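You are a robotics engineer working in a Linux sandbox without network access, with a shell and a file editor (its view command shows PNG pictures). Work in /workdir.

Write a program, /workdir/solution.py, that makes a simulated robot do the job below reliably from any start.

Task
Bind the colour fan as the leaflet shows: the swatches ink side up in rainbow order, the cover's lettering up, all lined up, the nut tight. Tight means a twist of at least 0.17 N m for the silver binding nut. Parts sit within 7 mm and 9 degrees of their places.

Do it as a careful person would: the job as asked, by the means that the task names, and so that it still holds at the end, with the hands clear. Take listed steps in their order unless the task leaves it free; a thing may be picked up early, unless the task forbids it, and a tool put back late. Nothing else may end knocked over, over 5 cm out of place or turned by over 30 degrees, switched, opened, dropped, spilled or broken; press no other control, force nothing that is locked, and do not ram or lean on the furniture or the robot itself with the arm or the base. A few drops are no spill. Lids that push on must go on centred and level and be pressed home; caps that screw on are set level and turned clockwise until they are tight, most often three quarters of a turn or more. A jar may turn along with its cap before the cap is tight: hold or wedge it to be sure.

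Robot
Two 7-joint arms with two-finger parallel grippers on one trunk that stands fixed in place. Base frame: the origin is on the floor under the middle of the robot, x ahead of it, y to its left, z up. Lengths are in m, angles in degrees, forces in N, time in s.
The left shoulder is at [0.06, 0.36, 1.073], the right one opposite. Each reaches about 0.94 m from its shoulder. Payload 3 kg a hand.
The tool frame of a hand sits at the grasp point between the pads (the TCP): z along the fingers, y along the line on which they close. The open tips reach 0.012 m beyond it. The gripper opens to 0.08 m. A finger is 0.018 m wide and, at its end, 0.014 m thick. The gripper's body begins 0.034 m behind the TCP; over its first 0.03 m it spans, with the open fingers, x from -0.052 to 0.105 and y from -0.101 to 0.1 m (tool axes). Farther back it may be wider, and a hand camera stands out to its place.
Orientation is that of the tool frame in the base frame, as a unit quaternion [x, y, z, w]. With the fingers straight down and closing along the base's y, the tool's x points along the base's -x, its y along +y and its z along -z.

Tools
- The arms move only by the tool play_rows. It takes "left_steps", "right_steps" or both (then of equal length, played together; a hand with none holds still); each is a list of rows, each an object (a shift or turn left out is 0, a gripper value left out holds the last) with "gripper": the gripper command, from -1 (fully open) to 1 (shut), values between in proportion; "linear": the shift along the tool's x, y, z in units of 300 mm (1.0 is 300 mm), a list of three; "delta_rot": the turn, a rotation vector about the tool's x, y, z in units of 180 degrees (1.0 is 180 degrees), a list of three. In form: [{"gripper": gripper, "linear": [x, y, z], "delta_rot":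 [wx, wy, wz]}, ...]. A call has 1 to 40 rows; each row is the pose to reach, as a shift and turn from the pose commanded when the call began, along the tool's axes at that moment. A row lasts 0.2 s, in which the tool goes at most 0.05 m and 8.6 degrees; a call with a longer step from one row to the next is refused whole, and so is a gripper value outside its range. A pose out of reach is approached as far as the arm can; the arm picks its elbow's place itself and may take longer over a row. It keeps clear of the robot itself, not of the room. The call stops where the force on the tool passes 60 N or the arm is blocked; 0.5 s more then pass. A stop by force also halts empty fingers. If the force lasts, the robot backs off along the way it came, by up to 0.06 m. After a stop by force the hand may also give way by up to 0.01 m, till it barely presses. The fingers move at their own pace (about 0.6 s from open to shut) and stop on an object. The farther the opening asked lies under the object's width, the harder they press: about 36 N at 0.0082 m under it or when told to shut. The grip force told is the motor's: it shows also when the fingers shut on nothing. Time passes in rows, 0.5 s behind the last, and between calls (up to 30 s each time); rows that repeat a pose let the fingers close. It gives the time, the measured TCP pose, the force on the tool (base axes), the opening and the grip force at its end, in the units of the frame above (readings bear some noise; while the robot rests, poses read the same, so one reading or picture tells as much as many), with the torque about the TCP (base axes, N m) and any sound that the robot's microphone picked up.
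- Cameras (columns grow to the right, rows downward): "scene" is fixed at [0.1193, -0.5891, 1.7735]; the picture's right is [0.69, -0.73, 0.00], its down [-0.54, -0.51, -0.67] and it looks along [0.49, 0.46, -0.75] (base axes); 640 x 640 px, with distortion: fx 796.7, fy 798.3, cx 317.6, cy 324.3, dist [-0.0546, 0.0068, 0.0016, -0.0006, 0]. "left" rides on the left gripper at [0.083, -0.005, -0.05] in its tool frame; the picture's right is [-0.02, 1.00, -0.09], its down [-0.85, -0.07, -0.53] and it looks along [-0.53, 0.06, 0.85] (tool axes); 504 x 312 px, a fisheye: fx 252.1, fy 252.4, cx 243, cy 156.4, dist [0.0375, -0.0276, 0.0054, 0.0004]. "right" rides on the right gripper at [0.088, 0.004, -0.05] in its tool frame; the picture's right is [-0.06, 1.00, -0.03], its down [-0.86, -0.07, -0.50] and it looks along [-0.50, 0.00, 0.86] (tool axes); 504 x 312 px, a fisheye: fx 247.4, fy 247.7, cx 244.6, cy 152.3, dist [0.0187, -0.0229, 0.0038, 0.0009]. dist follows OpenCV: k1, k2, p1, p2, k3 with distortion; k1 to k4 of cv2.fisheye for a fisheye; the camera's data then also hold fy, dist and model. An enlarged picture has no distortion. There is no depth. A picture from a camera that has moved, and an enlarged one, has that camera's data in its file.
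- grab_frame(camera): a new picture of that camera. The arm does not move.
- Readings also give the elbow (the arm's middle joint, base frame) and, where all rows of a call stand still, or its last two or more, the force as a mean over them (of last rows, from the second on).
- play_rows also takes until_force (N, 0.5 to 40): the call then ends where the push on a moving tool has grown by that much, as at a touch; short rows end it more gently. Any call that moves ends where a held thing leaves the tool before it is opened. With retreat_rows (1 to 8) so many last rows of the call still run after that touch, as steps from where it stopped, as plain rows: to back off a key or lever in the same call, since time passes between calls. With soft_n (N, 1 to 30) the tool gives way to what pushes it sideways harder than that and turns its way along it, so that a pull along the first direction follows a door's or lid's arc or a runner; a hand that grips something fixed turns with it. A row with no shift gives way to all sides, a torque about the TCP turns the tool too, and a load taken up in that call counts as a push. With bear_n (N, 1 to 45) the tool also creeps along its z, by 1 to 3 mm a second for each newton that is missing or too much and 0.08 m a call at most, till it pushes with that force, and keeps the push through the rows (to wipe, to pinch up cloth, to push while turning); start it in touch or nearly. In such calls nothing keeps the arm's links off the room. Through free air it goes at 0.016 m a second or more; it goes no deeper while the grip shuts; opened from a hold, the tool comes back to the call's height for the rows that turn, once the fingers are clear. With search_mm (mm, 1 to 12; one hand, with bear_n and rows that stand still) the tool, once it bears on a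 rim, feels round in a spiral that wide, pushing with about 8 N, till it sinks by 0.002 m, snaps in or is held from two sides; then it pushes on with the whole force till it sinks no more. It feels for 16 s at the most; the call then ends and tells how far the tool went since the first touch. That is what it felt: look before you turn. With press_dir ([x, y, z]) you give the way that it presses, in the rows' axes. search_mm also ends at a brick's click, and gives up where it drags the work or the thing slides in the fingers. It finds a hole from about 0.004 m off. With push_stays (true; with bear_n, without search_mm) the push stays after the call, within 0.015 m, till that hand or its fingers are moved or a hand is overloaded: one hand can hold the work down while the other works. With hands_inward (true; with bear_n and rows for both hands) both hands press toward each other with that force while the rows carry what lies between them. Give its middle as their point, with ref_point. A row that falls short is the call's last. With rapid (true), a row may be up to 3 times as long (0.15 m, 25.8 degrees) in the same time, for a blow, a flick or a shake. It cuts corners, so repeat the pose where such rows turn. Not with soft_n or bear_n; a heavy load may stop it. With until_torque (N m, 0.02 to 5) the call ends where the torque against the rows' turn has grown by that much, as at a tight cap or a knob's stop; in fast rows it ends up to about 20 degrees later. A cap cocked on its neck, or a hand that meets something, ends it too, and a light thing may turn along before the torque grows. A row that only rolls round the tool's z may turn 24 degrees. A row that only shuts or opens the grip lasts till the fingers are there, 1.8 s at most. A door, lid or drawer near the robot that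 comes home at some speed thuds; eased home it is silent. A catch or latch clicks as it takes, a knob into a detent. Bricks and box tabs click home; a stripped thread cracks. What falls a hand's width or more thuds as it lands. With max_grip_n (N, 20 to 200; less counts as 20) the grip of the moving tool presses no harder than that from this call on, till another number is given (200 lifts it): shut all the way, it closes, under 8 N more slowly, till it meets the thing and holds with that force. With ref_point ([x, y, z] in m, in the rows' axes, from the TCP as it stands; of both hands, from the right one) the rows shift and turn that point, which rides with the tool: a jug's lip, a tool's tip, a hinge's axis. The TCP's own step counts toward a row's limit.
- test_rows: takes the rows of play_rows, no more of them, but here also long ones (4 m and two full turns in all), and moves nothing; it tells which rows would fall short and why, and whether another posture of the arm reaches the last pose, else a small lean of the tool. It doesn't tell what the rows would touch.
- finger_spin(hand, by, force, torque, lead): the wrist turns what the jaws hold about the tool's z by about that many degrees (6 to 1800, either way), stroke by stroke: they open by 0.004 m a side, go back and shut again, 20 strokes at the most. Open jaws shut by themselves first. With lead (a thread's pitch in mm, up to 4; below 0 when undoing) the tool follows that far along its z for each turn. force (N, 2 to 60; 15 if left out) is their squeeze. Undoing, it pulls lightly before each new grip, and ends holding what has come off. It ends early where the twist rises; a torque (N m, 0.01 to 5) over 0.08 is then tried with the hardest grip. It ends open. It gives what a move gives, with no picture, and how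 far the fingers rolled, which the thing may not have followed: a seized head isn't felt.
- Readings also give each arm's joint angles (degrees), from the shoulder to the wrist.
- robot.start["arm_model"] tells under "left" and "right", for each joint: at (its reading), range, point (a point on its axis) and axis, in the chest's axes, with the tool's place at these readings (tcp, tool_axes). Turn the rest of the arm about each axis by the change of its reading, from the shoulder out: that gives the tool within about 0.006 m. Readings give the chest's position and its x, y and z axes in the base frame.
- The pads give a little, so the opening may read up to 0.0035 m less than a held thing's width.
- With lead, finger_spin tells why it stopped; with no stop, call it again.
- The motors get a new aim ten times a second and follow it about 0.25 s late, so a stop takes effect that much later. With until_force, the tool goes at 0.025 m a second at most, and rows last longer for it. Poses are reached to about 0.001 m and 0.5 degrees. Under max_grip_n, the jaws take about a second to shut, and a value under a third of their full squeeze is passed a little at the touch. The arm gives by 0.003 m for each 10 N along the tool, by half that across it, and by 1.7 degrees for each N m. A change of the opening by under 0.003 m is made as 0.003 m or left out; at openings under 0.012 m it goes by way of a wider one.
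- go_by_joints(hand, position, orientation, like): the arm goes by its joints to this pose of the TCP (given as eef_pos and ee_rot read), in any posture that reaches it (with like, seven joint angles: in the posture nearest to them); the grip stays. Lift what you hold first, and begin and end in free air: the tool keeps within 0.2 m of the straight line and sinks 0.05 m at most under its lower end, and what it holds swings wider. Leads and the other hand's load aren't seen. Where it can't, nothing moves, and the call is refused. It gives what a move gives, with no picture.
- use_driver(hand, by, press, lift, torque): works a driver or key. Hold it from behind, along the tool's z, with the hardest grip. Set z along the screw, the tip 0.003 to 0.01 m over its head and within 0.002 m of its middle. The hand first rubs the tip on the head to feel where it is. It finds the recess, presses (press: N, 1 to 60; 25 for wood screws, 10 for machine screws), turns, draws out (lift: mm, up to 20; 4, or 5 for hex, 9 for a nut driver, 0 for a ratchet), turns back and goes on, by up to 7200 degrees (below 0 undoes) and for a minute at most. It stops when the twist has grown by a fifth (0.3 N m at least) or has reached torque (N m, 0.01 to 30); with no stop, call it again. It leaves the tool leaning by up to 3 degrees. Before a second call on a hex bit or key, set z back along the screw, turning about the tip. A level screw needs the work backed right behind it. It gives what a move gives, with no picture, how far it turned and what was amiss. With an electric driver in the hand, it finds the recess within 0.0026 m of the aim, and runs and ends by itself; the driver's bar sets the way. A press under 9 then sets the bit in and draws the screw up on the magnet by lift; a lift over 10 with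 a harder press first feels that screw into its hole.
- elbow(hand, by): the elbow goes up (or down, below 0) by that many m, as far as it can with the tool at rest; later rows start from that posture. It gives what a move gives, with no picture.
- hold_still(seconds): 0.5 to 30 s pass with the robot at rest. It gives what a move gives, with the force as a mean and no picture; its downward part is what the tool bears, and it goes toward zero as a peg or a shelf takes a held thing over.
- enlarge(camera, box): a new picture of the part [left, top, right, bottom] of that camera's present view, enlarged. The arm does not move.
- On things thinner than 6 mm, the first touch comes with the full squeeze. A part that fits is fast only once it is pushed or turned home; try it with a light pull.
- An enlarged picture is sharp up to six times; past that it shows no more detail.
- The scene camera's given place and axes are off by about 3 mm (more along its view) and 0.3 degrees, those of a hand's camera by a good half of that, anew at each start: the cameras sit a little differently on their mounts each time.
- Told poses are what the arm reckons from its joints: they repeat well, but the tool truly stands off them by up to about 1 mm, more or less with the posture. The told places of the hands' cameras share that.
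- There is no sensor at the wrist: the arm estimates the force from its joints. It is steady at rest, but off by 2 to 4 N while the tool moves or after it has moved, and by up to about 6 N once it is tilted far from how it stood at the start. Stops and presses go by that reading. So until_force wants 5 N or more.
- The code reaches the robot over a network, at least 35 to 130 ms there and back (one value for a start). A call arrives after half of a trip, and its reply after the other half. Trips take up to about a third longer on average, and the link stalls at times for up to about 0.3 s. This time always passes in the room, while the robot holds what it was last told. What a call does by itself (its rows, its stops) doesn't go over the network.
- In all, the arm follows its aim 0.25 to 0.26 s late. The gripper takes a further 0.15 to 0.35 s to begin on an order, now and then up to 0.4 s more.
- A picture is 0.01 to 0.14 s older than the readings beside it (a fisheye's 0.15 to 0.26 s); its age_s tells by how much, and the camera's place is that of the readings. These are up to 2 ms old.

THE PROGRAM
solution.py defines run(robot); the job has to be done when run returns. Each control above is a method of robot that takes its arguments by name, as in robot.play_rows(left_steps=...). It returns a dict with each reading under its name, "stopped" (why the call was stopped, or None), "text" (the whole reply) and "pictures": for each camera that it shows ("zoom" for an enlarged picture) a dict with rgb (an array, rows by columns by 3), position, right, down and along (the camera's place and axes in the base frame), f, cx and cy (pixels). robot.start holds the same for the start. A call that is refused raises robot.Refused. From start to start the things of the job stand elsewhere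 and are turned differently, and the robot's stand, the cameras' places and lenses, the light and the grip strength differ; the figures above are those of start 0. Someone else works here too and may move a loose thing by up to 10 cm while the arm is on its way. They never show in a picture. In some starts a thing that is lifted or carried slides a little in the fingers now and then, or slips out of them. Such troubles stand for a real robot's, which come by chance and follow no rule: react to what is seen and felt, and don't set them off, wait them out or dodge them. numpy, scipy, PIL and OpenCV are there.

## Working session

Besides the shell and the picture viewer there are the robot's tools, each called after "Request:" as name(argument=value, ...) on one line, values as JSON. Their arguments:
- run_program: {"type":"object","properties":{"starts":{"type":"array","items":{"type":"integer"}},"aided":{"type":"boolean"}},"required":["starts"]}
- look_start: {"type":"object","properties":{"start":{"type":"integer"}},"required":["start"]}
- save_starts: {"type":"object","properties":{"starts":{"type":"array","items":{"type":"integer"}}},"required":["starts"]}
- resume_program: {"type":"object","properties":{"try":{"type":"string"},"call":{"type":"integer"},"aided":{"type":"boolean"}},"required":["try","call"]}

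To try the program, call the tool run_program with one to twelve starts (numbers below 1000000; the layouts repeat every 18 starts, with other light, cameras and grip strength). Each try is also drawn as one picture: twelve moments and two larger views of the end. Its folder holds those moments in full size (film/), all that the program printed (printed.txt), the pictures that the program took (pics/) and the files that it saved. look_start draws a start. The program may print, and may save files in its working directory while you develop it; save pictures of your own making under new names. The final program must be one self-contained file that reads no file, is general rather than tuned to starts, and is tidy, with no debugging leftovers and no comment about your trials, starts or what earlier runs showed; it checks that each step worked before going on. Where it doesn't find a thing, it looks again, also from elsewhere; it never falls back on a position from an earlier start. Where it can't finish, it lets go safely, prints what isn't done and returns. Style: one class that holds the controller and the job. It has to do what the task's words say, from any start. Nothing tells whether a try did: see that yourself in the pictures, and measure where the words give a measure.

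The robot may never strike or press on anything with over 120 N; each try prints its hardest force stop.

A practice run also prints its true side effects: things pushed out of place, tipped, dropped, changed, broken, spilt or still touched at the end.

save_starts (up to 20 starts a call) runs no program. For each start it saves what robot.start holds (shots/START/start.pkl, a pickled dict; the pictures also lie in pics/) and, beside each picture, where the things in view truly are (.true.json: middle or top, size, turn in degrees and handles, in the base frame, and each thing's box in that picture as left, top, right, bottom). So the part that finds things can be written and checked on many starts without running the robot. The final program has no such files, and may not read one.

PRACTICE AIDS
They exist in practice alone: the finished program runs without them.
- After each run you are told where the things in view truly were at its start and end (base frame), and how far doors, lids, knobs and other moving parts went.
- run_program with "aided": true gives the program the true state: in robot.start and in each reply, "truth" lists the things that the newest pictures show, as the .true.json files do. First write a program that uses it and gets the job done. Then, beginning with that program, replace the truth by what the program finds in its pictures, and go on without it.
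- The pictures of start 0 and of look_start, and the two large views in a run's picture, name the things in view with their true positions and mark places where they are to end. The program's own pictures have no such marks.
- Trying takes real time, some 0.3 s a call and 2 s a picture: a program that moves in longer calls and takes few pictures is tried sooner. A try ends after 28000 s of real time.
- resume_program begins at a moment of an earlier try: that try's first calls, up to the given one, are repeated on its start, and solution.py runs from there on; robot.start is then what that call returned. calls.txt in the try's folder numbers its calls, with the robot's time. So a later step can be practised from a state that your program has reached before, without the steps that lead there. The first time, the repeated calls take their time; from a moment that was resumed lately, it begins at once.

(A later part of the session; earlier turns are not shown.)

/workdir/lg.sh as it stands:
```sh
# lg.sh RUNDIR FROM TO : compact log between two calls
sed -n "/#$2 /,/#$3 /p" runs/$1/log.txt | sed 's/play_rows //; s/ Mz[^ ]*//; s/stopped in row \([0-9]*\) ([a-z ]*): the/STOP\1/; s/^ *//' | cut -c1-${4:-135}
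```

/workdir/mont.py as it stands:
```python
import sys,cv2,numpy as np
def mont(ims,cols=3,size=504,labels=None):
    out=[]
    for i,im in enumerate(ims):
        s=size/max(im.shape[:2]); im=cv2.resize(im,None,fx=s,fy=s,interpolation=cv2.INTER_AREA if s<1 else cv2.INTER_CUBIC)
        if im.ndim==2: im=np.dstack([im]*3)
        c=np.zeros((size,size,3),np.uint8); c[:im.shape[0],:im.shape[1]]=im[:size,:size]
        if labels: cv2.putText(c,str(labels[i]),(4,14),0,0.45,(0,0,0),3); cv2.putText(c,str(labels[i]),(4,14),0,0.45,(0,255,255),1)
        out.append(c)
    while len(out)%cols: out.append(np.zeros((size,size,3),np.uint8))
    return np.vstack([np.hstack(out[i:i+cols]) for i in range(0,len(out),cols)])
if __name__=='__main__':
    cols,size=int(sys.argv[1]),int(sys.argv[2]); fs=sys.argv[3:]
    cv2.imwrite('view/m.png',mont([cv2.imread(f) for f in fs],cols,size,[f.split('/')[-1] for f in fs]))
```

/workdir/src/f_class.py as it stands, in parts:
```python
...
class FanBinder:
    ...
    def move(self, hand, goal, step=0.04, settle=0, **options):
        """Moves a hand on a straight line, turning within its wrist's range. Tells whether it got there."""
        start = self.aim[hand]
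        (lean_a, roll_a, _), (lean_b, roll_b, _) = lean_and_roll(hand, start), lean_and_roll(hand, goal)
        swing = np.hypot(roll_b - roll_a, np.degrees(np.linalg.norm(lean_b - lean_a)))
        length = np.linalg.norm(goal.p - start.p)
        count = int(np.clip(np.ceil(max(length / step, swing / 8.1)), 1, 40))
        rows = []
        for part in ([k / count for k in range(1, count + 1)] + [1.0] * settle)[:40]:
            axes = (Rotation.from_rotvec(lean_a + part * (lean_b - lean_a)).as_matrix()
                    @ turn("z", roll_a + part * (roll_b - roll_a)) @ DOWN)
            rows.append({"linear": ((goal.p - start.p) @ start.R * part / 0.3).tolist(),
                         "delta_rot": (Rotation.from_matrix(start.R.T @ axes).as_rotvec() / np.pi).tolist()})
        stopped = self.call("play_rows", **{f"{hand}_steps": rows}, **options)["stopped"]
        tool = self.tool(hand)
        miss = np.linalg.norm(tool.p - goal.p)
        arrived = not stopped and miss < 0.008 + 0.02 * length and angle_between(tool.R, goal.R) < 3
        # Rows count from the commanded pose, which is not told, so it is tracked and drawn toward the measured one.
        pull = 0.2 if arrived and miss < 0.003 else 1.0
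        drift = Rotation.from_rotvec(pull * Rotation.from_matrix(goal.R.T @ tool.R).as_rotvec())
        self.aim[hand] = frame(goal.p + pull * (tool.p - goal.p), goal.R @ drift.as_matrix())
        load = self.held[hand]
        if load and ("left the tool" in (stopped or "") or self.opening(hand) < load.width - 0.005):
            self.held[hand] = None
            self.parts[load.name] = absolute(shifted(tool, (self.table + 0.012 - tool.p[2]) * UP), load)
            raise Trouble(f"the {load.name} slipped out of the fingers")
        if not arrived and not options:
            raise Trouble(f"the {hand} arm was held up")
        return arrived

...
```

Request:
run_program(starts=[153,157,161,162,163,164,165,166,167,168,169,170], aided=true)

```text
start 153: the program ran to its end; ended at 791 s after 592 calls; force stops 0; side effects: none; picture: runs/053_start153/film.png
truly, at the start (base frame, m): fan back cover middle [0.684, 0.27, 0.772], turned -75.0 degrees; purple swatch middle [0.828, 0.167, 0.764], turned 2.0 degrees; blue swatch middle [0.825, 0.312, 0.764], turned 1.0 degrees; teal swatch middle [0.829, 0.105, 0.764], turned 1.0 degrees; green swatch middle [0.778, -0.246, 0.764], turned -1.0 degrees; yellow swatch middle [0.813, 0.224, 0.764], turned -5.0 degrees; orange swatch middle [0.788, -0.385, 0.759], turned 0.0 degrees; red swatch middle [0.803, -0.296, 0.764], turned -3.0 degrees; fan front cover middle [0.785, -0.177, 0.763], turned 1.0 degrees; silver binding nut middle [0.724, 0.059, 0.758], turned -61.0 degrees; drying rack middle [0.839, -0.31, 0.755], turned -71.0 degrees; drying rack middle [0.835, 0.178, 0.755], turned -100.0 degrees
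truly, at the end (base frame, m): fan back cover middle [0.64, 0.082, 0.772], turned 70.0 degrees; purple swatch middle [0.64, 0.081, 0.76], turned 70.0 degrees; blue swatch middle [0.64, 0.081, 0.763], turned 70.0 degrees; teal swatch middle [0.64, 0.082, 0.766], turned 70.0 degrees; green swatch middle [0.64, 0.081, 0.769], turned 70.0 degrees; yellow swatch middle [0.64, 0.081, 0.772], turned 70.0 degrees; orange swatch middle [0.64, 0.081, 0.775], turned 70.0 degrees; red swatch middle [0.641, 0.081, 0.778], turned 70.0 degrees; fan front cover middle [0.641, 0.081, 0.782], turned 70.0 degrees; silver binding nut middle [0.624, 0.038, 0.793], turned -130.0 degrees

start 157: the program ran to its end; ended at 740 s after 471 calls; force stops 0; side effects: none; picture: runs/053_start157/film.png
truly, at the start (base frame, m): fan back cover middle [0.755, 0.019, 0.757], turned 41.0 degrees; purple swatch middle [0.778, 0.286, 0.751], turned -15.0 degrees; blue swatch middle [0.803, 0.439, 0.751], turned 173.0 degrees; teal swatch middle [0.773, -0.186, 0.751], turned 145.0 degrees; green swatch middle [0.806, -0.118, 0.751], turned 135.0 degrees; yellow swatch middle [0.736, -0.246, 0.751], turned 142.0 degrees; orange swatch middle [0.701, -0.322, 0.751], turned 171.0 degrees; red swatch middle [0.768, 0.208, 0.751], turned -172.0 degrees; fan front cover middle [0.789, 0.358, 0.752], turned 146.0 degrees; silver binding nut middle [0.672, 0.211, 0.744], turned -13.0 degrees; drying rack middle [0.757, -0.22, 0.743], turned -118.0 degrees; drying rack middle [0.791, 0.322, 0.743], turned -99.0 degrees
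truly, at the end (base frame, m): fan back cover middle [0.682, 0.006, 0.757], turned 72.0 degrees; purple swatch middle [0.682, 0.006, 0.746], turned 72.0 degrees; blue swatch middle [0.683, 0.007, 0.748], turned 72.0 degrees; teal swatch middle [0.683, 0.007, 0.751], turned 72.0 degrees; green swatch middle [0.683, 0.007, 0.754], turned 72.0 degrees; yellow swatch middle [0.683, 0.007, 0.757], turned 72.0 degrees; orange swatch middle [0.683, 0.007, 0.76], turned 72.0 degrees; red swatch middle [0.683, 0.007, 0.762], turned 72.0 degrees; fan front cover middle [0.683, 0.006, 0.766], turned 71.0 degrees; silver binding nut middle [0.67, -0.032, 0.776], turned 106.0 degrees

start 161: the program ran to its end; ended at 854 s after 604 calls; force stops 0; side effects: none; picture: runs/053_start161/film.png
truly, at the start (base frame, m): fan back cover middle [0.732, -0.067, 0.767], turned -99.0 degrees; purple swatch middle [0.836, -0.27, 0.762], turned 10.0 degrees; blue swatch middle [0.829, -0.411, 0.762], turned -171.0 degrees; teal swatch middle [0.829, 0.143, 0.762], turned -166.0 degrees; green swatch middle [0.822, 0.217, 0.762], turned -178.0 degrees; yellow swatch middle [0.834, -0.344, 0.762], turned -170.0 degrees; orange swatch middle [0.821, 0.287, 0.762], turned 20.0 degrees; red swatch middle [0.848, -0.19, 0.762], turned 2.0 degrees; fan front cover middle [0.839, 0.063, 0.763], turned -173.0 degrees; silver binding nut middle [0.674, -0.292, 0.754], turned -125.0 degrees; drying rack middle [0.841, -0.303, 0.754], turned -92.0 degrees; drying rack middle [0.834, 0.179, 0.754], turned -85.0 degrees
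truly, at the end (base frame, m): fan back cover middle [0.713, -0.01, 0.767], turned -71.0 degrees; purple swatch middle [0.713, -0.01, 0.756], turned -71.0 degrees; blue swatch middle [0.713, -0.011, 0.758], turned -71.0 degrees; teal swatch middle [0.713, -0.011, 0.761], turned -71.0 degrees; green swatch middle [0.713, -0.011, 0.764], turned -71.0 degrees; yellow swatch middle [0.713, -0.011, 0.766], turned -71.0 degrees; orange swatch middle [0.712, -0.01, 0.769], turned -71.0 degrees; red swatch middle [0.712, -0.01, 0.772], turned -71.0 degrees; fan front cover middle [0.712, -0.011, 0.775], turned -72.0 degrees; silver binding nut middle [0.7, 0.028, 0.785], turned -144.0 degrees

start 162: the program ran to its end; ended at 715 s after 503 calls; force stops 0; side effects: none; picture: runs/053_start162/film.png
truly, at the start (base frame, m): fan back cover middle [0.602, -0.249, 0.761], turned 33.0 degrees; purple swatch middle [0.76, -0.17, 0.753], turned -4.0 degrees; blue swatch middle [0.731, -0.387, 0.753], turned 177.0 degrees; teal swatch middle [0.747, -0.247, 0.753], turned 177.0 degrees; green swatch middle [0.751, 0.374, 0.753], turned -164.0 degrees; yellow swatch middle [0.74, 0.298, 0.753], turned -3.0 degrees; orange swatch middle [0.734, 0.154, 0.753], turned -11.0 degrees; red swatch middle [0.737, -0.312, 0.753], turned 170.0 degrees; fan front cover middle [0.739, 0.225, 0.753], turned -1.0 degrees; silver binding nut middle [0.721, 0.056, 0.747], turned -83.0 degrees; drying rack middle [0.747, 0.262, 0.744], turned -94.0 degrees; drying rack middle [0.749, -0.28, 0.744], turned -96.0 degrees
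truly, at the end (base frame, m): fan back cover middle [0.596, -0.13, 0.761], turned -65.0 degrees; purple swatch middle [0.595, -0.13, 0.748], turned -65.0 degrees; blue swatch middle [0.596, -0.131, 0.751], turned -65.0 degrees; teal swatch middle [0.596, -0.131, 0.754], turned -65.0 degrees; green swatch middle [0.596, -0.131, 0.758], turned -65.0 degrees; yellow swatch middle [0.596, -0.131, 0.761], turned -65.0 degrees; orange swatch middle [0.596, -0.131, 0.764], turned -65.0 degrees; red swatch middle [0.595, -0.131, 0.767], turned -65.0 degrees; fan front cover middle [0.595, -0.131, 0.77], turned -66.0 degrees; silver binding nut middle [0.577, -0.089, 0.781], turned 89.0 degrees

start 163: the program ran to its end; ended at 850 s after 661 calls; force stops 0; side effects: none; picture: runs/053_start163/film.png
truly, at the start (base frame, m): fan back cover middle [0.598, -0.114, 0.754], turned -64.0 degrees; purple swatch middle [0.715, -0.125, 0.746], turned -21.0 degrees; blue swatch middle [0.596, 0.393, 0.746], turned 19.0 degrees; teal swatch middle [0.663, 0.2, 0.733], turned 17.0 degrees; green swatch middle [0.731, -0.189, 0.746], turned -1.0 degrees; yellow swatch middle [0.618, 0.33, 0.746], turned 19.0 degrees; orange swatch middle [0.729, -0.256, 0.746], turned -1.0 degrees; red swatch middle [0.641, 0.267, 0.746], turned 20.0 degrees; fan front cover middle [0.732, -0.041, 0.747], turned -13.0 degrees; silver binding nut middle [0.611, -0.322, 0.74], turned -1.0 degrees; drying rack middle [0.602, 0.349, 0.738], turned -89.0 degrees; drying rack middle [0.716, -0.137, 0.738], turned -103.0 degrees; colour fan leaflet middle [0.916, -0.074, 0.867], turned -88.0 degrees
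truly, at the end (base frame, m): fan back cover middle [0.586, -0.114, 0.754], turned -78.0 degrees; purple swatch middle [0.586, -0.114, 0.742], turned -78.0 degrees; blue swatch middle [0.586, -0.114, 0.745], turned -78.0 degrees; teal swatch middle [0.586, -0.114, 0.748], turned -78.0 degrees; green swatch middle [0.586, -0.114, 0.751], turned -78.0 degrees; yellow swatch middle [0.586, -0.114, 0.754], turned -78.0 degrees; orange swatch middle [0.586, -0.114, 0.756], turned -78.0 degrees; red swatch middle [0.586, -0.115, 0.759], turned -79.0 degrees; fan front cover middle [0.585, -0.114, 0.763], turned -79.0 degrees; silver binding nut middle [0.577, -0.071, 0.774], turned -96.0 degrees; drying rack middle [0.602, 0.346, 0.738], turned -89.0 degrees

start 164: the program ran to its end; ended at 756 s after 533 calls; force stops 0; side effects: none; picture: runs/053_start164/film.png
truly, at the start (base frame, m): fan back cover middle [0.808, -0.012, 0.767], turned -63.0 degrees; purple swatch middle [0.777, -0.39, 0.76], turned 23.0 degrees; blue swatch middle [0.762, -0.323, 0.76], turned -173.0 degrees; teal swatch middle [0.817, 0.273, 0.76], turned 11.0 degrees; green swatch middle [0.728, -0.182, 0.76], turned -175.0 degrees; yellow swatch middle [0.827, 0.135, 0.76], turned -179.0 degrees; orange swatch middle [0.74, -0.257, 0.76], turned 14.0 degrees; red swatch middle [0.818, 0.348, 0.76], turned 175.0 degrees; fan front cover middle [0.824, 0.204, 0.761], turned -167.0 degrees; silver binding nut middle [0.705, -0.019, 0.753], turned -38.0 degrees; drying rack middle [0.754, -0.289, 0.752], turned -76.0 degrees; drying rack middle [0.826, 0.241, 0.752], turned -85.0 degrees
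truly, at the end (base frame, m): fan back cover middle [0.656, 0.033, 0.767], turned 69.0 degrees; purple swatch middle [0.656, 0.033, 0.755], turned 69.0 degrees; blue swatch middle [0.656, 0.033, 0.758], turned 69.0 degrees; teal swatch middle [0.656, 0.033, 0.761], turned 69.0 degrees; green swatch middle [0.656, 0.032, 0.764], turned 69.0 degrees; yellow swatch middle [0.656, 0.033, 0.767], turned 69.0 degrees; orange swatch middle [0.656, 0.033, 0.769], turned 69.0 degrees; red swatch middle [0.657, 0.033, 0.772], turned 68.0 degrees; fan front cover middle [0.658, 0.032, 0.776], turned 67.0 degrees; silver binding nut middle [0.641, -0.007, 0.787], turned 7.0 degrees

start 165: the program ran to its end; ended at 706 s after 497 calls; force stops 0; side effects: none; picture: runs/053_start165/film.png
truly, at the start (base frame, m): fan back cover middle [0.865, 0.008, 0.761], turned 69.0 degrees; purple swatch middle [0.73, 0.226, 0.756], turned -176.0 degrees; blue swatch middle [0.737, 0.155, 0.756], turned 18.0 degrees; teal swatch middle [0.742, 0.073, 0.756], turned -139.0 degrees; green swatch middle [0.724, 0.298, 0.756], turned -1.0 degrees; yellow swatch middle [0.664, -0.179, 0.756], turned -171.0 degrees; orange swatch middle [0.694, -0.398, 0.756], turned -173.0 degrees; red swatch middle [0.687, -0.323, 0.756], turned -2.0 degrees; fan front cover middle [0.681, -0.25, 0.757], turned -178.0 degrees; silver binding nut middle [0.739, -0.049, 0.748], turned -25.0 degrees; drying rack middle [0.74, 0.189, 0.748], turned -86.0 degrees; drying rack middle [0.686, -0.288, 0.748], turned -82.0 degrees
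truly, at the end (base frame, m): fan back cover middle [0.665, -0.022, 0.761], turned -80.0 degrees; purple swatch middle [0.665, -0.022, 0.75], turned -80.0 degrees; blue swatch middle [0.665, -0.022, 0.752], turned -80.0 degrees; teal swatch middle [0.665, -0.023, 0.755], turned -80.0 degrees; green swatch middle [0.665, -0.023, 0.758], turned -80.0 degrees; yellow swatch middle [0.665, -0.023, 0.761], turned -80.0 degrees; orange swatch middle [0.665, -0.023, 0.764], turned -80.0 degrees; red swatch middle [0.665, -0.023, 0.766], turned -80.0 degrees; fan front cover middle [0.665, -0.023, 0.77], turned -81.0 degrees; silver binding nut middle [0.658, 0.018, 0.78], turned -118.0 degrees; drying rack middle [0.686, -0.288, 0.748], turned -82.0 degrees

start 166: the program ran to its end; ended at 820 s after 617 calls; force stops 0; side effects: none; picture: runs/053_start166/film.png
truly, at the start (base frame, m): fan back cover middle [0.625, 0.208, 0.766], turned -126.0 degrees; purple swatch middle [0.787, -0.162, 0.759], turned -21.0 degrees; blue swatch middle [0.821, 0.35, 0.756], turned -14.0 degrees; teal swatch middle [0.771, 0.16, 0.744], turned -14.0 degrees; green swatch middle [0.788, -0.221, 0.759], turned -11.0 degrees; yellow swatch middle [0.805, 0.287, 0.759], turned -14.0 degrees; orange swatch middle [0.775, -0.287, 0.753], turned -7.0 degrees; red swatch middle [0.789, 0.224, 0.759], turned -14.0 degrees; fan front cover middle [0.813, -0.094, 0.759], turned -11.0 degrees; silver binding nut middle [0.698, 0.08, 0.752], turned -172.0 degrees; drying rack middle [0.775, 0.319, 0.75], turned -92.0 degrees; drying rack middle [0.782, -0.146, 0.75], turned -98.0 degrees
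truly, at the end (base frame, m): fan back cover middle [0.594, 0.134, 0.765], turned 71.0 degrees; purple swatch middle [0.594, 0.135, 0.753], turned 71.0 degrees; blue swatch middle [0.594, 0.134, 0.756], turned 71.0 degrees; teal swatch middle [0.594, 0.134, 0.759], turned 71.0 degrees; green swatch middle [0.594, 0.134, 0.762], turned 71.0 degrees; yellow swatch middle [0.594, 0.134, 0.765], turned 71.0 degrees; orange swatch middle [0.594, 0.134, 0.768], turned 71.0 degrees; red swatch middle [0.594, 0.133, 0.772], turned 71.0 degrees; fan front cover middle [0.595, 0.133, 0.775], turned 71.0 degrees; silver binding nut middle [0.579, 0.091, 0.787], turned 125.0 degrees

start 167: the program ran to its end; ended at 630 s after 470 calls; force stops 0; side effects: none; picture: runs/053_start167/film.png
truly, at the start (base frame, m): fan back cover middle [0.602, -0.078, 0.757], turned -84.0 degrees; purple swatch middle [0.698, 0.205, 0.75], turned -3.0 degrees; blue swatch middle [0.628, -0.308, 0.75], turned -3.0 degrees; teal swatch middle [0.7, 0.132, 0.75], turned 5.0 degrees; green swatch middle [0.696, 0.275, 0.75], turned -5.0 degrees; yellow swatch middle [0.634, -0.238, 0.75], turned -9.0 degrees; orange swatch middle [0.625, -0.379, 0.75], turned 13.0 degrees; red swatch middle [0.703, 0.07, 0.75], turned 10.0 degrees; fan front cover middle [0.625, -0.45, 0.75], turned 5.0 degrees; silver binding nut middle [0.812, -0.331, 0.743], turned 121.0 degrees; drying rack middle [0.635, -0.345, 0.741], turned -93.0 degrees; drying rack middle [0.704, 0.172, 0.741], turned -88.0 degrees
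truly, at the end (base frame, m): fan back cover middle [0.605, -0.071, 0.757], turned -83.0 degrees; purple swatch middle [0.604, -0.071, 0.744], turned -82.0 degrees; blue swatch middle [0.604, -0.072, 0.747], turned -82.0 degrees; teal swatch middle [0.604, -0.072, 0.75], turned -82.0 degrees; green swatch middle [0.605, -0.072, 0.753], turned -82.0 degrees; yellow swatch middle [0.604, -0.072, 0.756], turned -82.0 degrees; orange swatch middle [0.604, -0.072, 0.759], turned -82.0 degrees; red swatch middle [0.604, -0.071, 0.762], turned -82.0 degrees; fan front cover middle [0.604, -0.072, 0.766], turned -83.0 degrees; silver binding nut middle [0.599, -0.027, 0.777], turned 118.0 degrees; drying rack middle [0.635, -0.345, 0.741], turned -93.0 degrees

start 168: the program ran to its end; ended at 742 s after 524 calls; force stops 0; side effects: none; picture: runs/053_start168/film.png
truly, at the start (base frame, m): fan back cover middle [0.72, -0.151, 0.758], turned -36.0 degrees; purple swatch middle [0.679, -0.307, 0.752], turned -22.0 degrees; blue swatch middle [0.774, 0.216, 0.747], turned 12.0 degrees; teal swatch middle [0.826, 0.031, 0.752], turned 18.0 degrees; green swatch middle [0.655, -0.367, 0.752], turned -22.0 degrees; yellow swatch middle [0.788, 0.152, 0.752], turned 12.0 degrees; orange swatch middle [0.63, -0.428, 0.752], turned -22.0 degrees; red swatch middle [0.802, 0.088, 0.752], turned 12.0 degrees; fan front cover middle [0.707, -0.235, 0.737], turned -21.0 degrees; silver binding nut middle [0.793, -0.339, 0.744], turned -82.0 degrees; drying rack middle [0.661, -0.383, 0.742], turned -112.0 degrees
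truly, at the end (base frame, m): fan back cover middle [0.645, -0.078, 0.758], turned -72.0 degrees; purple swatch middle [0.645, -0.078, 0.746], turned -72.0 degrees; blue swatch middle [0.645, -0.078, 0.749], turned -72.0 degrees; teal swatch middle [0.645, -0.078, 0.752], turned -72.0 degrees; green swatch middle [0.645, -0.079, 0.755], turned -72.0 degrees; yellow swatch middle [0.645, -0.079, 0.758], turned -72.0 degrees; orange swatch middle [0.644, -0.078, 0.761], turned -72.0 degrees; red swatch middle [0.644, -0.078, 0.764], turned -72.0 degrees; fan front cover middle [0.644, -0.078, 0.767], turned -72.0 degrees; silver binding nut middle [0.631, -0.035, 0.778], turned -34.0 degrees; drying rack middle [0.661, -0.383, 0.742], turned -112.0 degrees

start 169: the program ran to its end; ended at 902 s after 622 calls; force stops 0; side effects: none; picture: runs/053_start169/film.png
truly, at the start (base frame, m): fan back cover middle [0.766, 0.079, 0.756], turned 83.0 degrees; purple swatch middle [0.698, -0.171, 0.747], turned 15.0 degrees; blue swatch middle [0.685, 0.293, 0.741], turned -13.0 degrees; teal swatch middle [0.643, 0.098, 0.747], turned -12.0 degrees; green swatch middle [0.715, -0.236, 0.747], turned 15.0 degrees; yellow swatch middle [0.67, 0.228, 0.745], turned -13.0 degrees; orange swatch middle [0.716, -0.289, 0.747], turned 8.0 degrees; red swatch middle [0.657, 0.163, 0.747], turned -12.0 degrees; fan front cover middle [0.671, -0.113, 0.748], turned 13.0 degrees; silver binding nut middle [0.844, -0.067, 0.741], turned -168.0 degrees; drying rack middle [0.687, -0.204, 0.739], turned -63.0 degrees; drying rack middle [0.635, 0.184, 0.739], turned -70.0 degrees
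truly, at the end (base frame, m): fan back cover middle [0.595, 0.002, 0.755], turned -71.0 degrees; purple swatch middle [0.594, 0.002, 0.743], turned -71.0 degrees; blue swatch middle [0.594, 0.002, 0.746], turned -71.0 degrees; teal swatch middle [0.594, 0.002, 0.749], turned -71.0 degrees; green swatch middle [0.594, 0.002, 0.752], turned -71.0 degrees; yellow swatch middle [0.594, 0.003, 0.755], turned -71.0 degrees; orange swatch middle [0.594, 0.002, 0.758], turned -71.0 degrees; red swatch middle [0.594, 0.002, 0.762], turned -71.0 degrees; fan front cover middle [0.594, 0.002, 0.765], turned -71.0 degrees; silver binding nut middle [0.579, 0.047, 0.777], turned 135.0 degrees

start 170: the program ran to its end; ended at 1034 s after 642 calls; force stops 0; side effects: sf blue on the floor; sf teal on the floor; sf blue was dropped, not set down; picture: runs/053_start170/film.png
truly, at the start (base frame, m): fan back cover middle [0.635, 0.196, 0.76], turned -35.0 degrees; purple swatch middle [0.802, 0.298, 0.755], turned 168.0 degrees; blue swatch middle [0.763, 0.153, 0.755], turned 157.0 degrees; teal swatch middle [0.825, 0.369, 0.755], turned 165.0 degrees; green swatch middle [0.83, -0.269, 0.755], turned -168.0 degrees; yellow swatch middle [0.783, -0.042, 0.755], turned -171.0 degrees; orange swatch middle [0.815, -0.196, 0.755], turned 16.0 degrees; red swatch middle [0.779, 0.218, 0.755], turned -11.0 degrees; fan front cover middle [0.803, -0.123, 0.755], turned 172.0 degrees; silver binding nut middle [0.64, -0.315, 0.747], turned 98.0 degrees; drying rack middle [0.813, -0.155, 0.746], turned -79.0 degrees
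truly, at the end (base frame, m): fan back cover middle [0.631, 0.091, 0.76], turned 63.0 degrees; purple swatch middle [0.631, 0.091, 0.748], turned 63.0 degrees; blue swatch middle [0.414, 0.578, 0.0], turned -172.0 degrees; teal swatch middle [0.43, 0.578, 0.003], turned -174.0 degrees; green swatch middle [0.667, -0.072, 0.74], turned 100.0 degrees; yellow swatch middle [0.783, -0.042, 0.755], turned -171.0 degrees; orange swatch middle [0.815, -0.196, 0.755], turned 16.0 degrees; red swatch middle [0.779, 0.218, 0.755], turned -11.0 degrees; fan front cover middle [0.803, -0.123, 0.755], turned 172.0 degrees; silver binding nut middle [0.64, -0.315, 0.747], turned 98.0 degrees; drying rack middle [0.797, 0.258, 0.746], turned -106.0 degrees; drying rack middle [0.813, -0.155, 0.746], turned -79.0 degrees; colour fan leaflet middle [1.0, -0.032, 0.876], turned -89.0 degrees
Stopped because the teal was not found. Not done: adding the green, adding the yellow, adding the orange, adding the red, adding the front cover, binding the fan with the nut.
```

```bash
cd /workdir && awk '/ADD_PLATE blue/{f=1} f' runs/053_start170/log.txt | sed 's/play_rows //; s/ Mz[^ ]*//; s/stopped in row \([0-9]*\) ([a-z ]*): the/STOP\1/; s/^ *//' | cut -c1-140 | head -75
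```

```text
ADD_PLATE blue
FETCH blue
#77 left [759.4 152.9 852.9] y-16.1 t0.2 F[0.1, 4.2, 0.2] w0.0468 g0.1 J3 @124.9 
find -> <blue[761.9 152.0 756.0] h-23.3 t0.0 sup=1 mis=0.00631> v19 true [0.763, 0.153, 0.755] -23.0 0
choose_grip -> <[-8.4 0.0 4.0] h0.0 t0.0 cos=0.997 ope=0.0461 left> v19 
TAKE <blue[761.9 152.0 756.0] h-23.3 t0.0 sup=1 mis=0.00631> <[-8.4 0.0 4.0] h0.0 t0.0 cos=0.997 ope=0.0461 left>
#79 left [759.4 152.8 853.0] y-16.1 t0.2 F[0.2, 4.4, 0.0] w0.0468 g0.1 J3 @126.1 
#80 left [753.3 156.0 829.3] y156.8 t0.2 F[0.3, 4.9, 1.2] w0.0468 g0.1 J34 @131.4 
#81 left [754.4 155.7 795.1] y157.2 t0.2 F[-0.2, 5.4, 1.8] w0.0468 g0.1 J33 @133.0 
#83 left [755.3 155.0 780.3] y156.5 t0.1 F[-0.3, 5.2, -0.7] w0.0468 g0.2 J32 @134.1 
#84 left [755.4 155.0 760.0] y156.6 t0.1 F[0.4, 2.9, 0.5] w0.0468 g0.1 J31 @136.8 
#85 left [755.3 155.1 760.0] y156.6 t0.4 F[-0.3, 2.3, -0.4] w0.0368 g52.7 J31 @138.0 
#86 left [755.3 155.2 771.9] y156.6 t0.4 F[-1.3, 2.6, 0.2] w0.0368 g53.1 J32 @139.3 
#87 left [755.3 155.7 828.6] y156.6 t0.3 F[0.2, 3.5, 0.7] w0.0368 g52.8 J34 @140.5 
take -> left v20 
check_load -> v21 v21 <blue[7.7 0.0 4.1] h-0.2 t0.5 sup=0.987 mis=0.017>
fetch -> left v21 
THREAD left
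#89 left [674.3 82.4 829.0] y70.8 t0.3 F[-0.4, 1.9, 0.7] w0.0366 g52.7 J-14 @147.9 
#90 left [674.9 83.0 800.1] y70.6 t0.3 F[-1.2, 2.6, -0.4] w0.0366 g53.2 J-13 @149.3 
check_load -> v22 v22 <blue[7.7 -0.0 4.1] h-0.1 t0.4 sup=0.98 mis=0.017>
#92 left [646.9 130.5 799.4] y71.0 t0.6 F[-0.6, 3.7, 0.4] w0.0366 g52.9 J-13 @150.7 
check_load -> v23 v23 <blue[7.7 0.0 4.2] h-0.1 t0.4 sup=0.973 mis=0.017>
sight_post -> [618.2 49.8 780.5] v23 <purple[632.4 89.2 749.4] h-109.1 t0.0 sup=0.768 mis=0.00923>[618.7 49.5 749.4]
#94 left [634.5 97.7 799.1] y71.0 t0.7 F[-1.6, 3.2, 0.8] w0.0366 g53.0 J-13 @152.5 
#95 left [634.0 95.9 794.7] y71.0 t0.6 F[-0.7, 2.7, 1.4] w0.0366 g52.6 J-13 @154.0 
#96 left [634.6 97.0 788.9] y71.0 t0.6 F[-0.1, 3.0, -0.8] w0.0366 g53.6 J-12 @155.3 
check_load -> v24 v24 <blue[7.7 0.0 4.1] h-0.1 t0.3 sup=0.969 mis=0.017>
#98 left [634.5 96.6 779.3] y71.0 t0.6 F[1.1, 4.1, -1.2] w0.0366 g53.1 J-12 @158.0 
check_load -> v25 v25 <blue[7.7 0.0 4.1] h-0.1 t0.3 sup=0.919 mis=0.017>
#100 left [634.6 97.1 762.6] y71.0 t0.6 F[-0.4, 3.8, -0.5] w0.0366 g53.7 J-12 @160.9 STOP11 force on the tool changed by as much as was aske
#101 left [634.7 97.1 762.5] y71.0 t0.6 F[-0.4, 3.9, -0.3] w0.0366 g53.1 J-12 @162.0 STOP3 force on the tool changed by as much as was asked
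#102 left [634.7 97.1 762.6] y71.0 t0.6 F[-0.6, 3.9, -0.6] w0.0466 g0.1 J-12 @163.0 
#103 left [634.9 96.8 777.3] y71.0 t0.6 F[-0.5, 3.2, 0.7] w0.0466 g0.0 J-12 @164.3 
clings -> False v26 
#105 left [633.6 96.9 828.2] y70.6 t0.6 F[-1.1, 5.5, -1.1] w0.0466 g0.1 J-14 @165.6 
#106 left [634.2 96.1 848.2] y70.6 t0.6 F[-1.0, 4.5, -0.2] w0.0466 g0.1 J-14 @166.5 
look_at_laid -> <blue[635.3 88.1 752.2] h-103.2 t0.0 sup=0.992 mis=0.0045> v27 
on_post -> True v27 
SAVED 107 blue 0.954
ADD_PLATE teal
FETCH teal
#108 left [825.3 368.5 850.7] y0.6 t0.2 F[-2.0, 4.2, 0.5] w0.0466 g0.1 J-4 @169.4 
find -> <teal[824.5 368.3 756.0] h-15.5 t0.0 sup=1 mis=0.00704> v28 true [0.825, 0.369, 0.755] -15.0 0
choose_grip -> <[-11.2 0.0 4.0] h0.0 t0.0 cos=1.07 ope=0.0461 left> v28 
TAKE <teal[824.5 368.3 756.0] h-15.5 t0.0 sup=1 mis=0.00704> <[-11.2 0.0 4.0] h0.0 t0.0 cos=1.07 ope=0.0461 left>
#110 left [825.4 368.4 850.8] y0.7 t0.3 F[-2.0, 4.2, 0.4] w0.0466 g0.0 J-4 @170.4 
#111 left [814.3 370.8 828.8] y164.4 t0.3 F[-1.4, 2.3, -0.1] w0.0466 g0.0 J29 @176.0 
#112 left [813.8 370.7 795.0] y164.6 t0.2 F[-1.4, 2.4, -0.3] w0.0466 g0.0 J28 @177.5 
#114 left [815.3 371.6 780.8] y164.6 t0.2 F[-1.4, 2.6, 0.5] w0.0466 g0.0 J27 @178.6 
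#115 left [815.4 371.1 760.2] y164.6 t0.2 F[-1.1, 2.9, 1.1] w0.0466 g0.2 J26 @181.3 
#116 left [815.4 371.6 760.4] y164.6 t0.3 F[-0.5, 2.7, 1.5] w0.0368 g53.0 J27 @182.5 
#117 left [814.8 371.7 771.9] y164.6 t0.3 F[-1.3, 2.4, -1.1] w0.0368 g52.7 J27 @183.8 
#118 left [814.8 371.5 828.3] y164.6 t0.2 F[-0.1, 2.9, -2.2] w0.0368 g53.0 J29 @185.0 
take -> left v29 
check_load -> v30 v30 <teal[10.7 0.0 4.9] h-0.0 t0.4 sup=0.974 mis=0.0154>
fetch -> left v30 
THREAD left
#120 left [677.9 89.1 828.8] y76.4 t0.3 F[1.2, 3.0, -1.7] w0.0368 g53.3 J-16 @192.4 
#121 left [678.5 88.8 801.0] y76.8 t0.3 F[-0.3, 3.3, -1.0] w0.0368 g52.3 J-16 @193.8 
check_load -> v31 v31 <teal[10.8 0.1 6.5] h0.2 t3.2 sup=0.96 mis=0.0154>
#123 left [645.8 134.0 801.7] y77.0 t3.3 F[-1.5, 2.4, 1.1] w0.0368 g53.0 J-14 @195.2 
check_load -> v32 v32 <teal[10.7 0.0 7.8] h0.2 t5.1 sup=0.942 mis=0.0154>
sight_post -> [624.4 47.2 780.0] v32 <blue[634.7 88.0 751.8] h-103.4 t0.0 sup=0.829 mis=0.0045>[625.0 47.2 751.8]
#125 left [636.4 99.6 801.5] y77.1 t5.2 F[-0.7, 5.6, 0.2] w0.0368 g53.1 J-12 @196.4 
#126 left [637.1 98.9 797.2] y77.2 t5.1 F[-0.2, 4.0, -0.5] w0.0368 g53.2 J-12 @197.1 
#127 left [636.9 99.0 791.3] y77.2 t5.1 F[-0.1, 5.1, 0.0] w0.0368 g52.4 J-12 @198.4 
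check_load -> v33 v33 <teal[10.7 0.1 7.7] h0.2 t5.1 sup=0.933 mis=0.0154>
#129 left [636.3 100.0 797.0] y77.2 t5.1 F[-0.8, 5.7, 0.6] w0.0368 g53.3 J-12 @199.3 
#130 left [636.4 99.9 791.6] y77.2 t5.1 F[-0.8, 4.9, 0.4] w0.0368 g52.5 J-12 @200.7 
check_load -> v34 v34 <teal[10.7 0.1 7.7] h0.2 t5.1 sup=0.951 mis=0.0154>
#132 left [636.3 99.5 796.2] y77.2 t5.1 F[-1.5, 3.5, 1.3] w0.0368 g52.7 J-12 @201.5 
#133 left [636.7 98.4 791.4] y77.2 t5.1 F[-0.9, 2.5, 1.4] w0.0368 g53.0 J-12 @202.9 
check_load -> v35 v35 <teal[10.7 0.1 7.8] h0.2 t5.2 sup=0.934 mis=0.0154>
#135 left [636.4 99.1 796.6] y77.2 t5.1 F[-1.7, 3.0, 1.0] w0.0368 g53.1 J-12 @203.7 
```

```bash
cd /workdir && bash lg.sh 053_start170 136 215 140 | head -110
```

```text
#136 left [636.3 98.7 791.4] y77.2 t5.1 F[-0.9, 4.4, 0.7] w0.0368 g52.8 J-12 @205.1 
check_load -> v36 v36 <teal[10.7 0.1 7.7] h0.2 t5.2 sup=0.934 mis=0.0154>
#138 left [636.3 98.8 789.4] y77.2 t5.1 F[-1.3, 4.6, 2.1] w0.0368 g52.8 J-12 @206.5 STOP4 force on the tool changed by as much as was asked;
#139 left [636.7 99.6 782.9] y77.2 t5.1 F[-0.3, 2.2, 1.3] w0.0368 g53.5 J-11 @208.5 
check_load -> v37 v37 <teal[10.7 0.1 7.8] h0.2 t5.2 sup=0.917 mis=0.0154>
#141 left [636.8 99.8 765.2] y77.2 t5.1 F[0.1, 2.6, 2.1] w0.0368 g53.1 J-11 @211.6 STOP11 force on the tool changed by as much as was asked;
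#142 left [637.0 99.7 765.3] y77.0 t5.1 F[0.2, 2.7, 1.7] w0.0368 g52.8 J-11 @212.6 STOP2 force on the tool changed by as much as was asked; 
#143 left [637.0 99.7 765.3] y77.0 t5.1 F[0.3, 2.5, 1.6] w0.0468 g0.0 J-11 @213.8 
#144 left [637.0 99.6 780.4] y77.0 t5.1 F[-1.3, 2.8, 3.0] w0.0468 g0.0 J-11 @215.1 
clings -> False v38 
#146 left [636.3 100.3 828.4] y77.0 t5.1 F[0.3, 3.7, 1.9] w0.0468 g0.1 J-13 @216.3 
#147 left [636.5 99.9 849.0] y77.2 t5.1 F[-2.0, 1.9, 1.3] w0.0468 g0.1 J-14 @217.3 
look_at_laid -> <teal[635.9 87.9 755.0] h-102.9 t0.0 sup=1 mis=0.00765> v39 
on_post -> True v39 
SAVED 148 teal 0.954
ADD_PLATE green
SQUARE
choose_grip -> <[-3.4 -9.4 15.9] h69.9 t14.0 cos=2.73 ope=0.076 left> v39 
#149 left [636.5 99.9 848.9] y77.2 t5.1 F[-2.0, 2.0, 1.4] w0.0758 g0.0 J-14 @218.6 
#150 left [637.5 76.8 828.4] y-110.4 t14.0 F[0.9, 2.7, 0.8] w0.0758 g0.1 J28 @223.9 
#151 left [637.7 76.8 776.0] y-110.2 t14.1 F[0.5, 3.1, 0.6] w0.0758 g0.0 J26 @225.7 
#152 left [636.9 76.6 754.5] y-110.2 t14.1 F[0.4, 1.8, 0.6] w0.0758 g0.0 J25 @227.4 
#153 left [637.0 76.7 754.8] y-110.2 t14.1 F[-0.2, 2.0, 1.8] w0.038 g53.4 J25 @228.8 
#154 left [637.0 76.7 754.7] y-110.2 t14.1 F[0.5, 1.8, 0.4] w0.076 g0.1 J25 @229.9 
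#155 left [637.2 77.0 829.0] y-110.2 t14.1 F[-0.7, 4.3, -0.4] w0.076 g0.1 J27 @231.3 
FETCH green
#156 left [421.2 550.4 960.5] y0.0 t0.2 F[-1.8, 4.3, 0.9] w0.076 g0.0 J3 @235.0 
#157 right [831.7 -268.3 850.3] y6.5 t0.2 F[-0.1, -0.7, 1.2] w0.0602 g0.0 J11 @238.5 
find -> <green[831.2 -268.9 756.0] h11.5 t0.0 sup=1 mis=0.00382> v40 true [0.83, -0.269, 0.755] 12.0 0
choose_grip -> <[-11.2 0.0 4.0] h0.0 t0.0 cos=1.4 ope=0.0461 right> v40 
TAKE <green[831.2 -268.9 756.0] h11.5 t0.0 sup=1 mis=0.00382> <[-11.2 0.0 4.0] h0.0 t0.0 cos=1.4 ope=0.0461 right>
#159 right [831.6 -268.6 849.8] y6.5 t0.2 F[0.2, -0.4, 1.4] w0.0462 g0.1 J11 @240.0 
#160 right [819.6 -269.9 827.8] y-168.3 t0.3 F[0.8, -0.1, 1.1] w0.0462 g0.1 J38 @245.2 
#161 right [819.9 -271.3 794.6] y-168.5 t0.3 F[1.6, -0.6, 2.1] w0.0462 g0.0 J36 @246.7 
#163 right [819.6 -270.5 779.8] y-168.0 t0.2 F[1.4, -0.3, 2.3] w0.0462 g0.0 J36 @247.8 
#164 right [819.2 -271.1 759.2] y-168.1 t0.2 F[-0.5, 0.2, 2.0] w0.0462 g0.0 J35 @250.3 
#165 right [819.2 -271.0 759.4] y-168.1 t0.2 F[-0.5, 0.2, 2.2] w0.0366 g53.3 J35 @251.3 
#166 right [819.2 -270.8 771.8] y-168.1 t0.2 F[0.5, -1.2, -0.3] w0.0366 g52.8 J36 @252.6 
#167 right [819.1 -270.8 828.8] y-168.1 t0.2 F[0.2, -0.9, 0.5] w0.0366 g53.1 J37 @253.9 
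take -> right v41 
check_load -> v42 v42 <green[11.4 0.0 3.3] h0.2 t0.2 sup=0.971 mis=0.012>
fetch -> right v42 
THREAD right
#169 right [685.0 82.5 827.7] y70.0 t0.3 F[0.6, -0.9, 1.2] w0.0366 g53.1 J21 @258.5 
#170 right [685.2 83.0 799.1] y70.0 t0.3 F[1.6, 1.6, 1.1] w0.0366 g52.9 J21 @260.6 
check_load -> v43 v43 <green[11.5 0.1 3.2] h0.2 t0.1 sup=0.987 mis=0.012>
#172 right [657.2 131.1 798.4] y70.0 t0.3 F[1.9, -1.3, 0.5] w0.0366 g53.0 J21 @262.1 
check_load -> v44 v44 <green[11.4 0.1 3.4] h0.1 t0.1 sup=0.998 mis=0.012>
#174 right [657.1 131.6 938.5] y70.0 t0.3 F[1.1, -1.0, -0.3] w0.0366 g52.7 J22 @264.2 
check_load -> v45 v45 <green[11.4 -0.0 3.9] h0.2 t1.3 sup=0.971 mis=0.012>
TROUBLE thread the stack is not where it was # 175 v 45
PUT_DOWN right
choose_spot -> <green[667.0 -72.0 741.7] h-80.1 t0.0> v45 
#176 right [664.5 -60.7 828.9] y99.6 t1.6 F[-0.6, 0.3, 1.0] w0.0366 g52.4 J26 @266.9 
#177 right [665.2 -60.7 790.1] y100.1 t1.3 F[0.1, -0.5, 1.0] w0.0366 g52.9 J25 @268.4 
#178 right [665.2 -60.4 751.6] y100.1 t1.3 F[2.1, -0.5, 3.1] w0.0366 g53.0 J23 @272.1 STOP15 force on the tool changed by as much as was ask
#179 right [665.1 -60.3 751.5] y100.1 t1.4 F[1.5, -0.5, 3.2] w0.0366 g52.8 J23 @273.1 STOP3 force on the tool changed by as much as was aske
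#180 right [665.1 -60.4 751.6] y100.1 t1.4 F[1.6, -0.4, 3.1] w0.0466 g0.1 J23 @274.1 
#181 right [665.6 -61.2 766.3] y100.1 t1.3 F[0.1, -1.1, -0.4] w0.0466 g0.0 J23 @275.4 
clings -> False v46 
#183 right [664.9 -60.7 828.8] y100.2 t1.5 F[1.0, -1.2, 0.8] w0.0466 g0.0 J26 @276.9 
ADD_PLATE green
#184 right [667.2 -72.0 844.0] y25.3 t0.2 F[-1.0, 2.4, 2.1] w0.0466 g0.1 J14 @279.8 
find -> <green[665.9 -71.8 741.7] h-80.0 t0.0 sup=1 mis=0.0112> v47 true [0.667, -0.072, 0.74] -80.0 0
on_post -> False v47 
PLACE_STACK
#186 right [418.4 -549.8 958.2] y-0.1 t0.3 F[1.5, 0.6, 0.6] w0.0466 g0.1 J-8 @283.6 
#187 left [641.2 86.3 849.4] y-25.3 t0.2 F[0.9, 3.9, 0.5] w0.076 g0.1 J22 @287.4 
#189 left [641.1 86.4 849.7] y14.7 t0.0 F[-0.1, 4.4, 0.8] w0.076 g0.1 J14 @289.7 
#191 left [641.3 86.7 849.9] y-105.2 t0.1 F[-0.9, 3.9, -1.9] w0.076 g0.1 J36 @294.0 
#193 left [640.9 86.3 850.1] y64.7 t0.1 F[-0.4, 2.6, -0.3] w0.076 g0.0 J5 @299.5 
#195 left [640.9 86.3 850.1] y64.6 t0.2 F[-0.1, 2.4, -0.3] w0.06 g0.0 J5 @300.7 
#196 left [580.1 79.9 993.8] y0.0 t0.2 F[-0.1, 2.2, 0.3] w0.06 g0.0 J17 @303.3 
#198 left [579.9 250.0 994.2] y0.0 t0.0 F[0.1, 4.1, -0.8] w0.06 g0.0 J10 @305.3 
#200 left [580.3 420.1 994.2] y0.0 t0.0 F[-0.9, 3.5, 2.0] w0.06 g0.1 J1 @307.4 
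#202 right [418.7 -549.5 958.3] y-0.1 t0.2 F[2.6, -1.3, 0.0] w0.0596 g0.1 J-7 @308.6 
#203 left [419.8 549.9 959.0] y-0.1 t0.3 F[-2.1, 4.1, 1.1] w0.06 g0.0 J-11 @310.3 
#204 right [580.3 -79.9 993.0] y0.0 t0.3 F[1.2, 0.0, 1.7] w0.0596 g0.1 J22 @313.9 
#206 right [579.5 -250.2 993.7] y-0.1 t0.3 F[1.3, 0.9, 1.2] w0.0596 g0.1 J16 @315.9 
#208 right [579.4 -420.2 993.9] y-0.1 t0.3 F[0.7, 1.8, 0.9] w0.0596 g0.0 J6 @317.9 
#210 right [419.1 -549.8 958.1] y0.0 t0.1 F[2.2, 0.3, 1.0] w0.0596 g0.1 J-1 @321.2 
#211 left [640.9 86.6 849.9] y-25.0 t0.3 F[-1.5, 4.6, 0.2] w0.06 g0.0 J13 @324.9 
#213 left [640.9 86.5 849.7] y14.8 t0.2 F[0.3, 4.3, 0.7] w0.06 g0.0 J5 @327.2 
#215 left [641.6 87.1 849.4] y-105.1 t0.3 F[-0.3, 2.8, 1.6] w0.06 g0.0 J27 @331.5 
```

```bash
cd /workdir && grep -c SOUND runs/053_start170/log.txt; ls runs/053_start170/film | head -20; cat x_cling.py; python3 mont.py 3 640 $(ls runs/053_start170/film/* | sed -n 3,5p)
```

```text
1
00_0s.png
01_45s.png
02_82s.png
03_125s.png
04_176s.png
05_251s.png
06_316s.png
07_451s.png
08_627s.png
09_778s.png
10_913s.png
11_1034s.png

def run(robot):
    d=Dev(robot); Dev.t0=1e6; h='left'
    def st(tag):
        d.T={}; d.call('grab_frame',camera=h); t=d.T.get('teal'); print(tag,round(d.reading['clock'],1),d.opening(h),t and (np.round(relative(d.tool(h),frame(t['centre'],np.eye(3))).p*1e3),t['tilt']))
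    st('begin')
    for k in range(2):
        d.jaws(h,0.028); st('shut'); d.jaws(h,0.05+0.03*k); st('open')
    d.call('play_rows',left_steps=[{'linear':[0,y/0.3,0]} for y in (0.03,-0.03,0.03,-0.03,0,0)],rapid=True); st('shaken')
    d.call('play_rows',left_steps=[{'delta_rot':[0,0,y/180]} for y in (12,-12,12,-12,0,0)],rapid=True); st('twisted')
```

View /workdir/view/m.png

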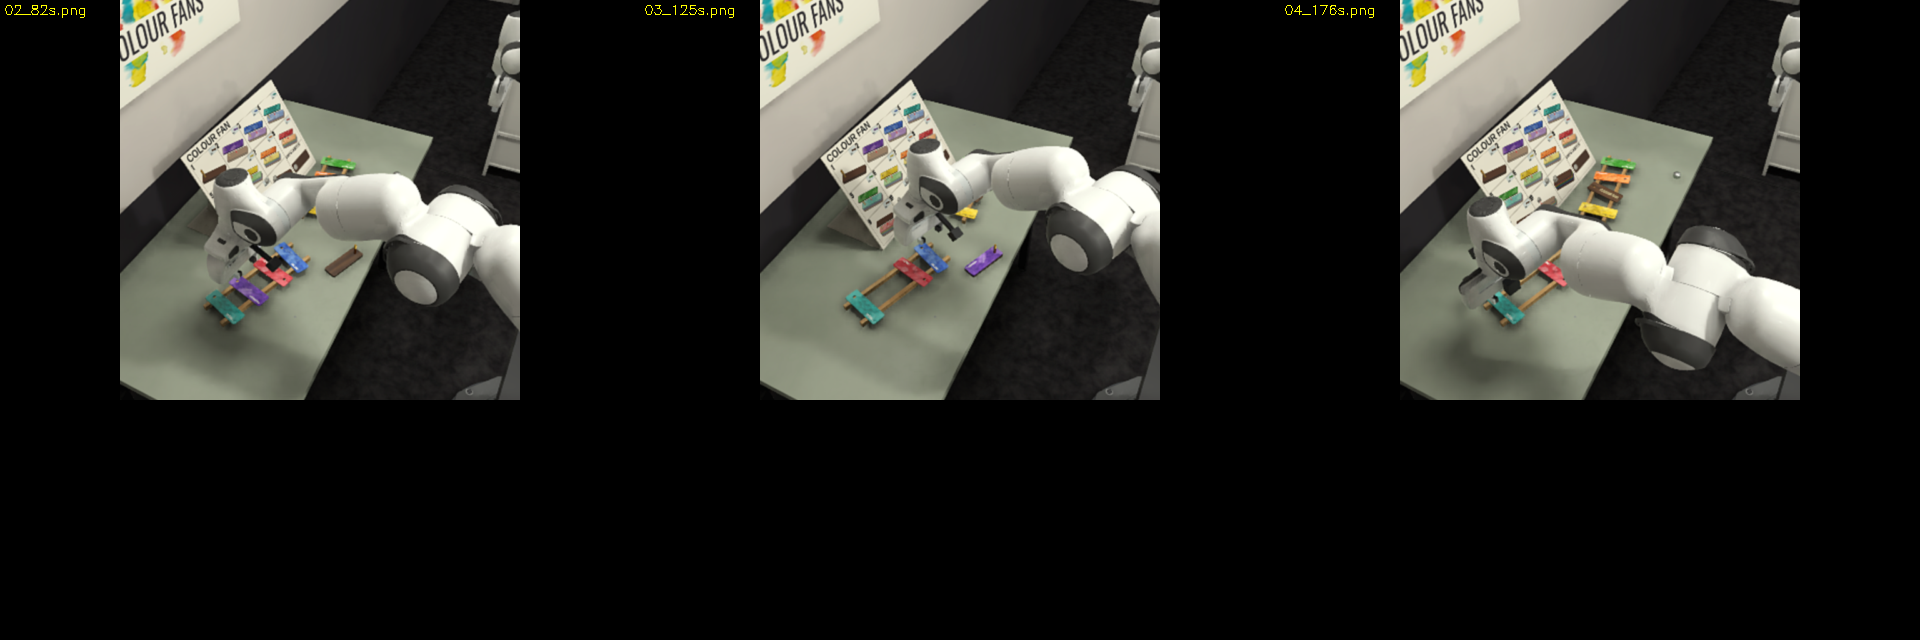

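```bash
cd /workdir && grep SOUND runs/053_start170/log.txt | cut -c1-220; python3 mont.py 3 520 runs/053_start170/v039.jpg runs/053_start170/v048.jpg runs/053_start170/v052.jpg
```

```text
 #178 play_rows right [665.2 -60.4 751.6] y100.1 t1.3 F[2.1, -0.5, 3.1] Mz0.08 w0.0366 g53.0 J23 @272.1 stopped in row 15 (right hand): the force on the tool changed by as much as was asked; the commanded pose now lies o
```

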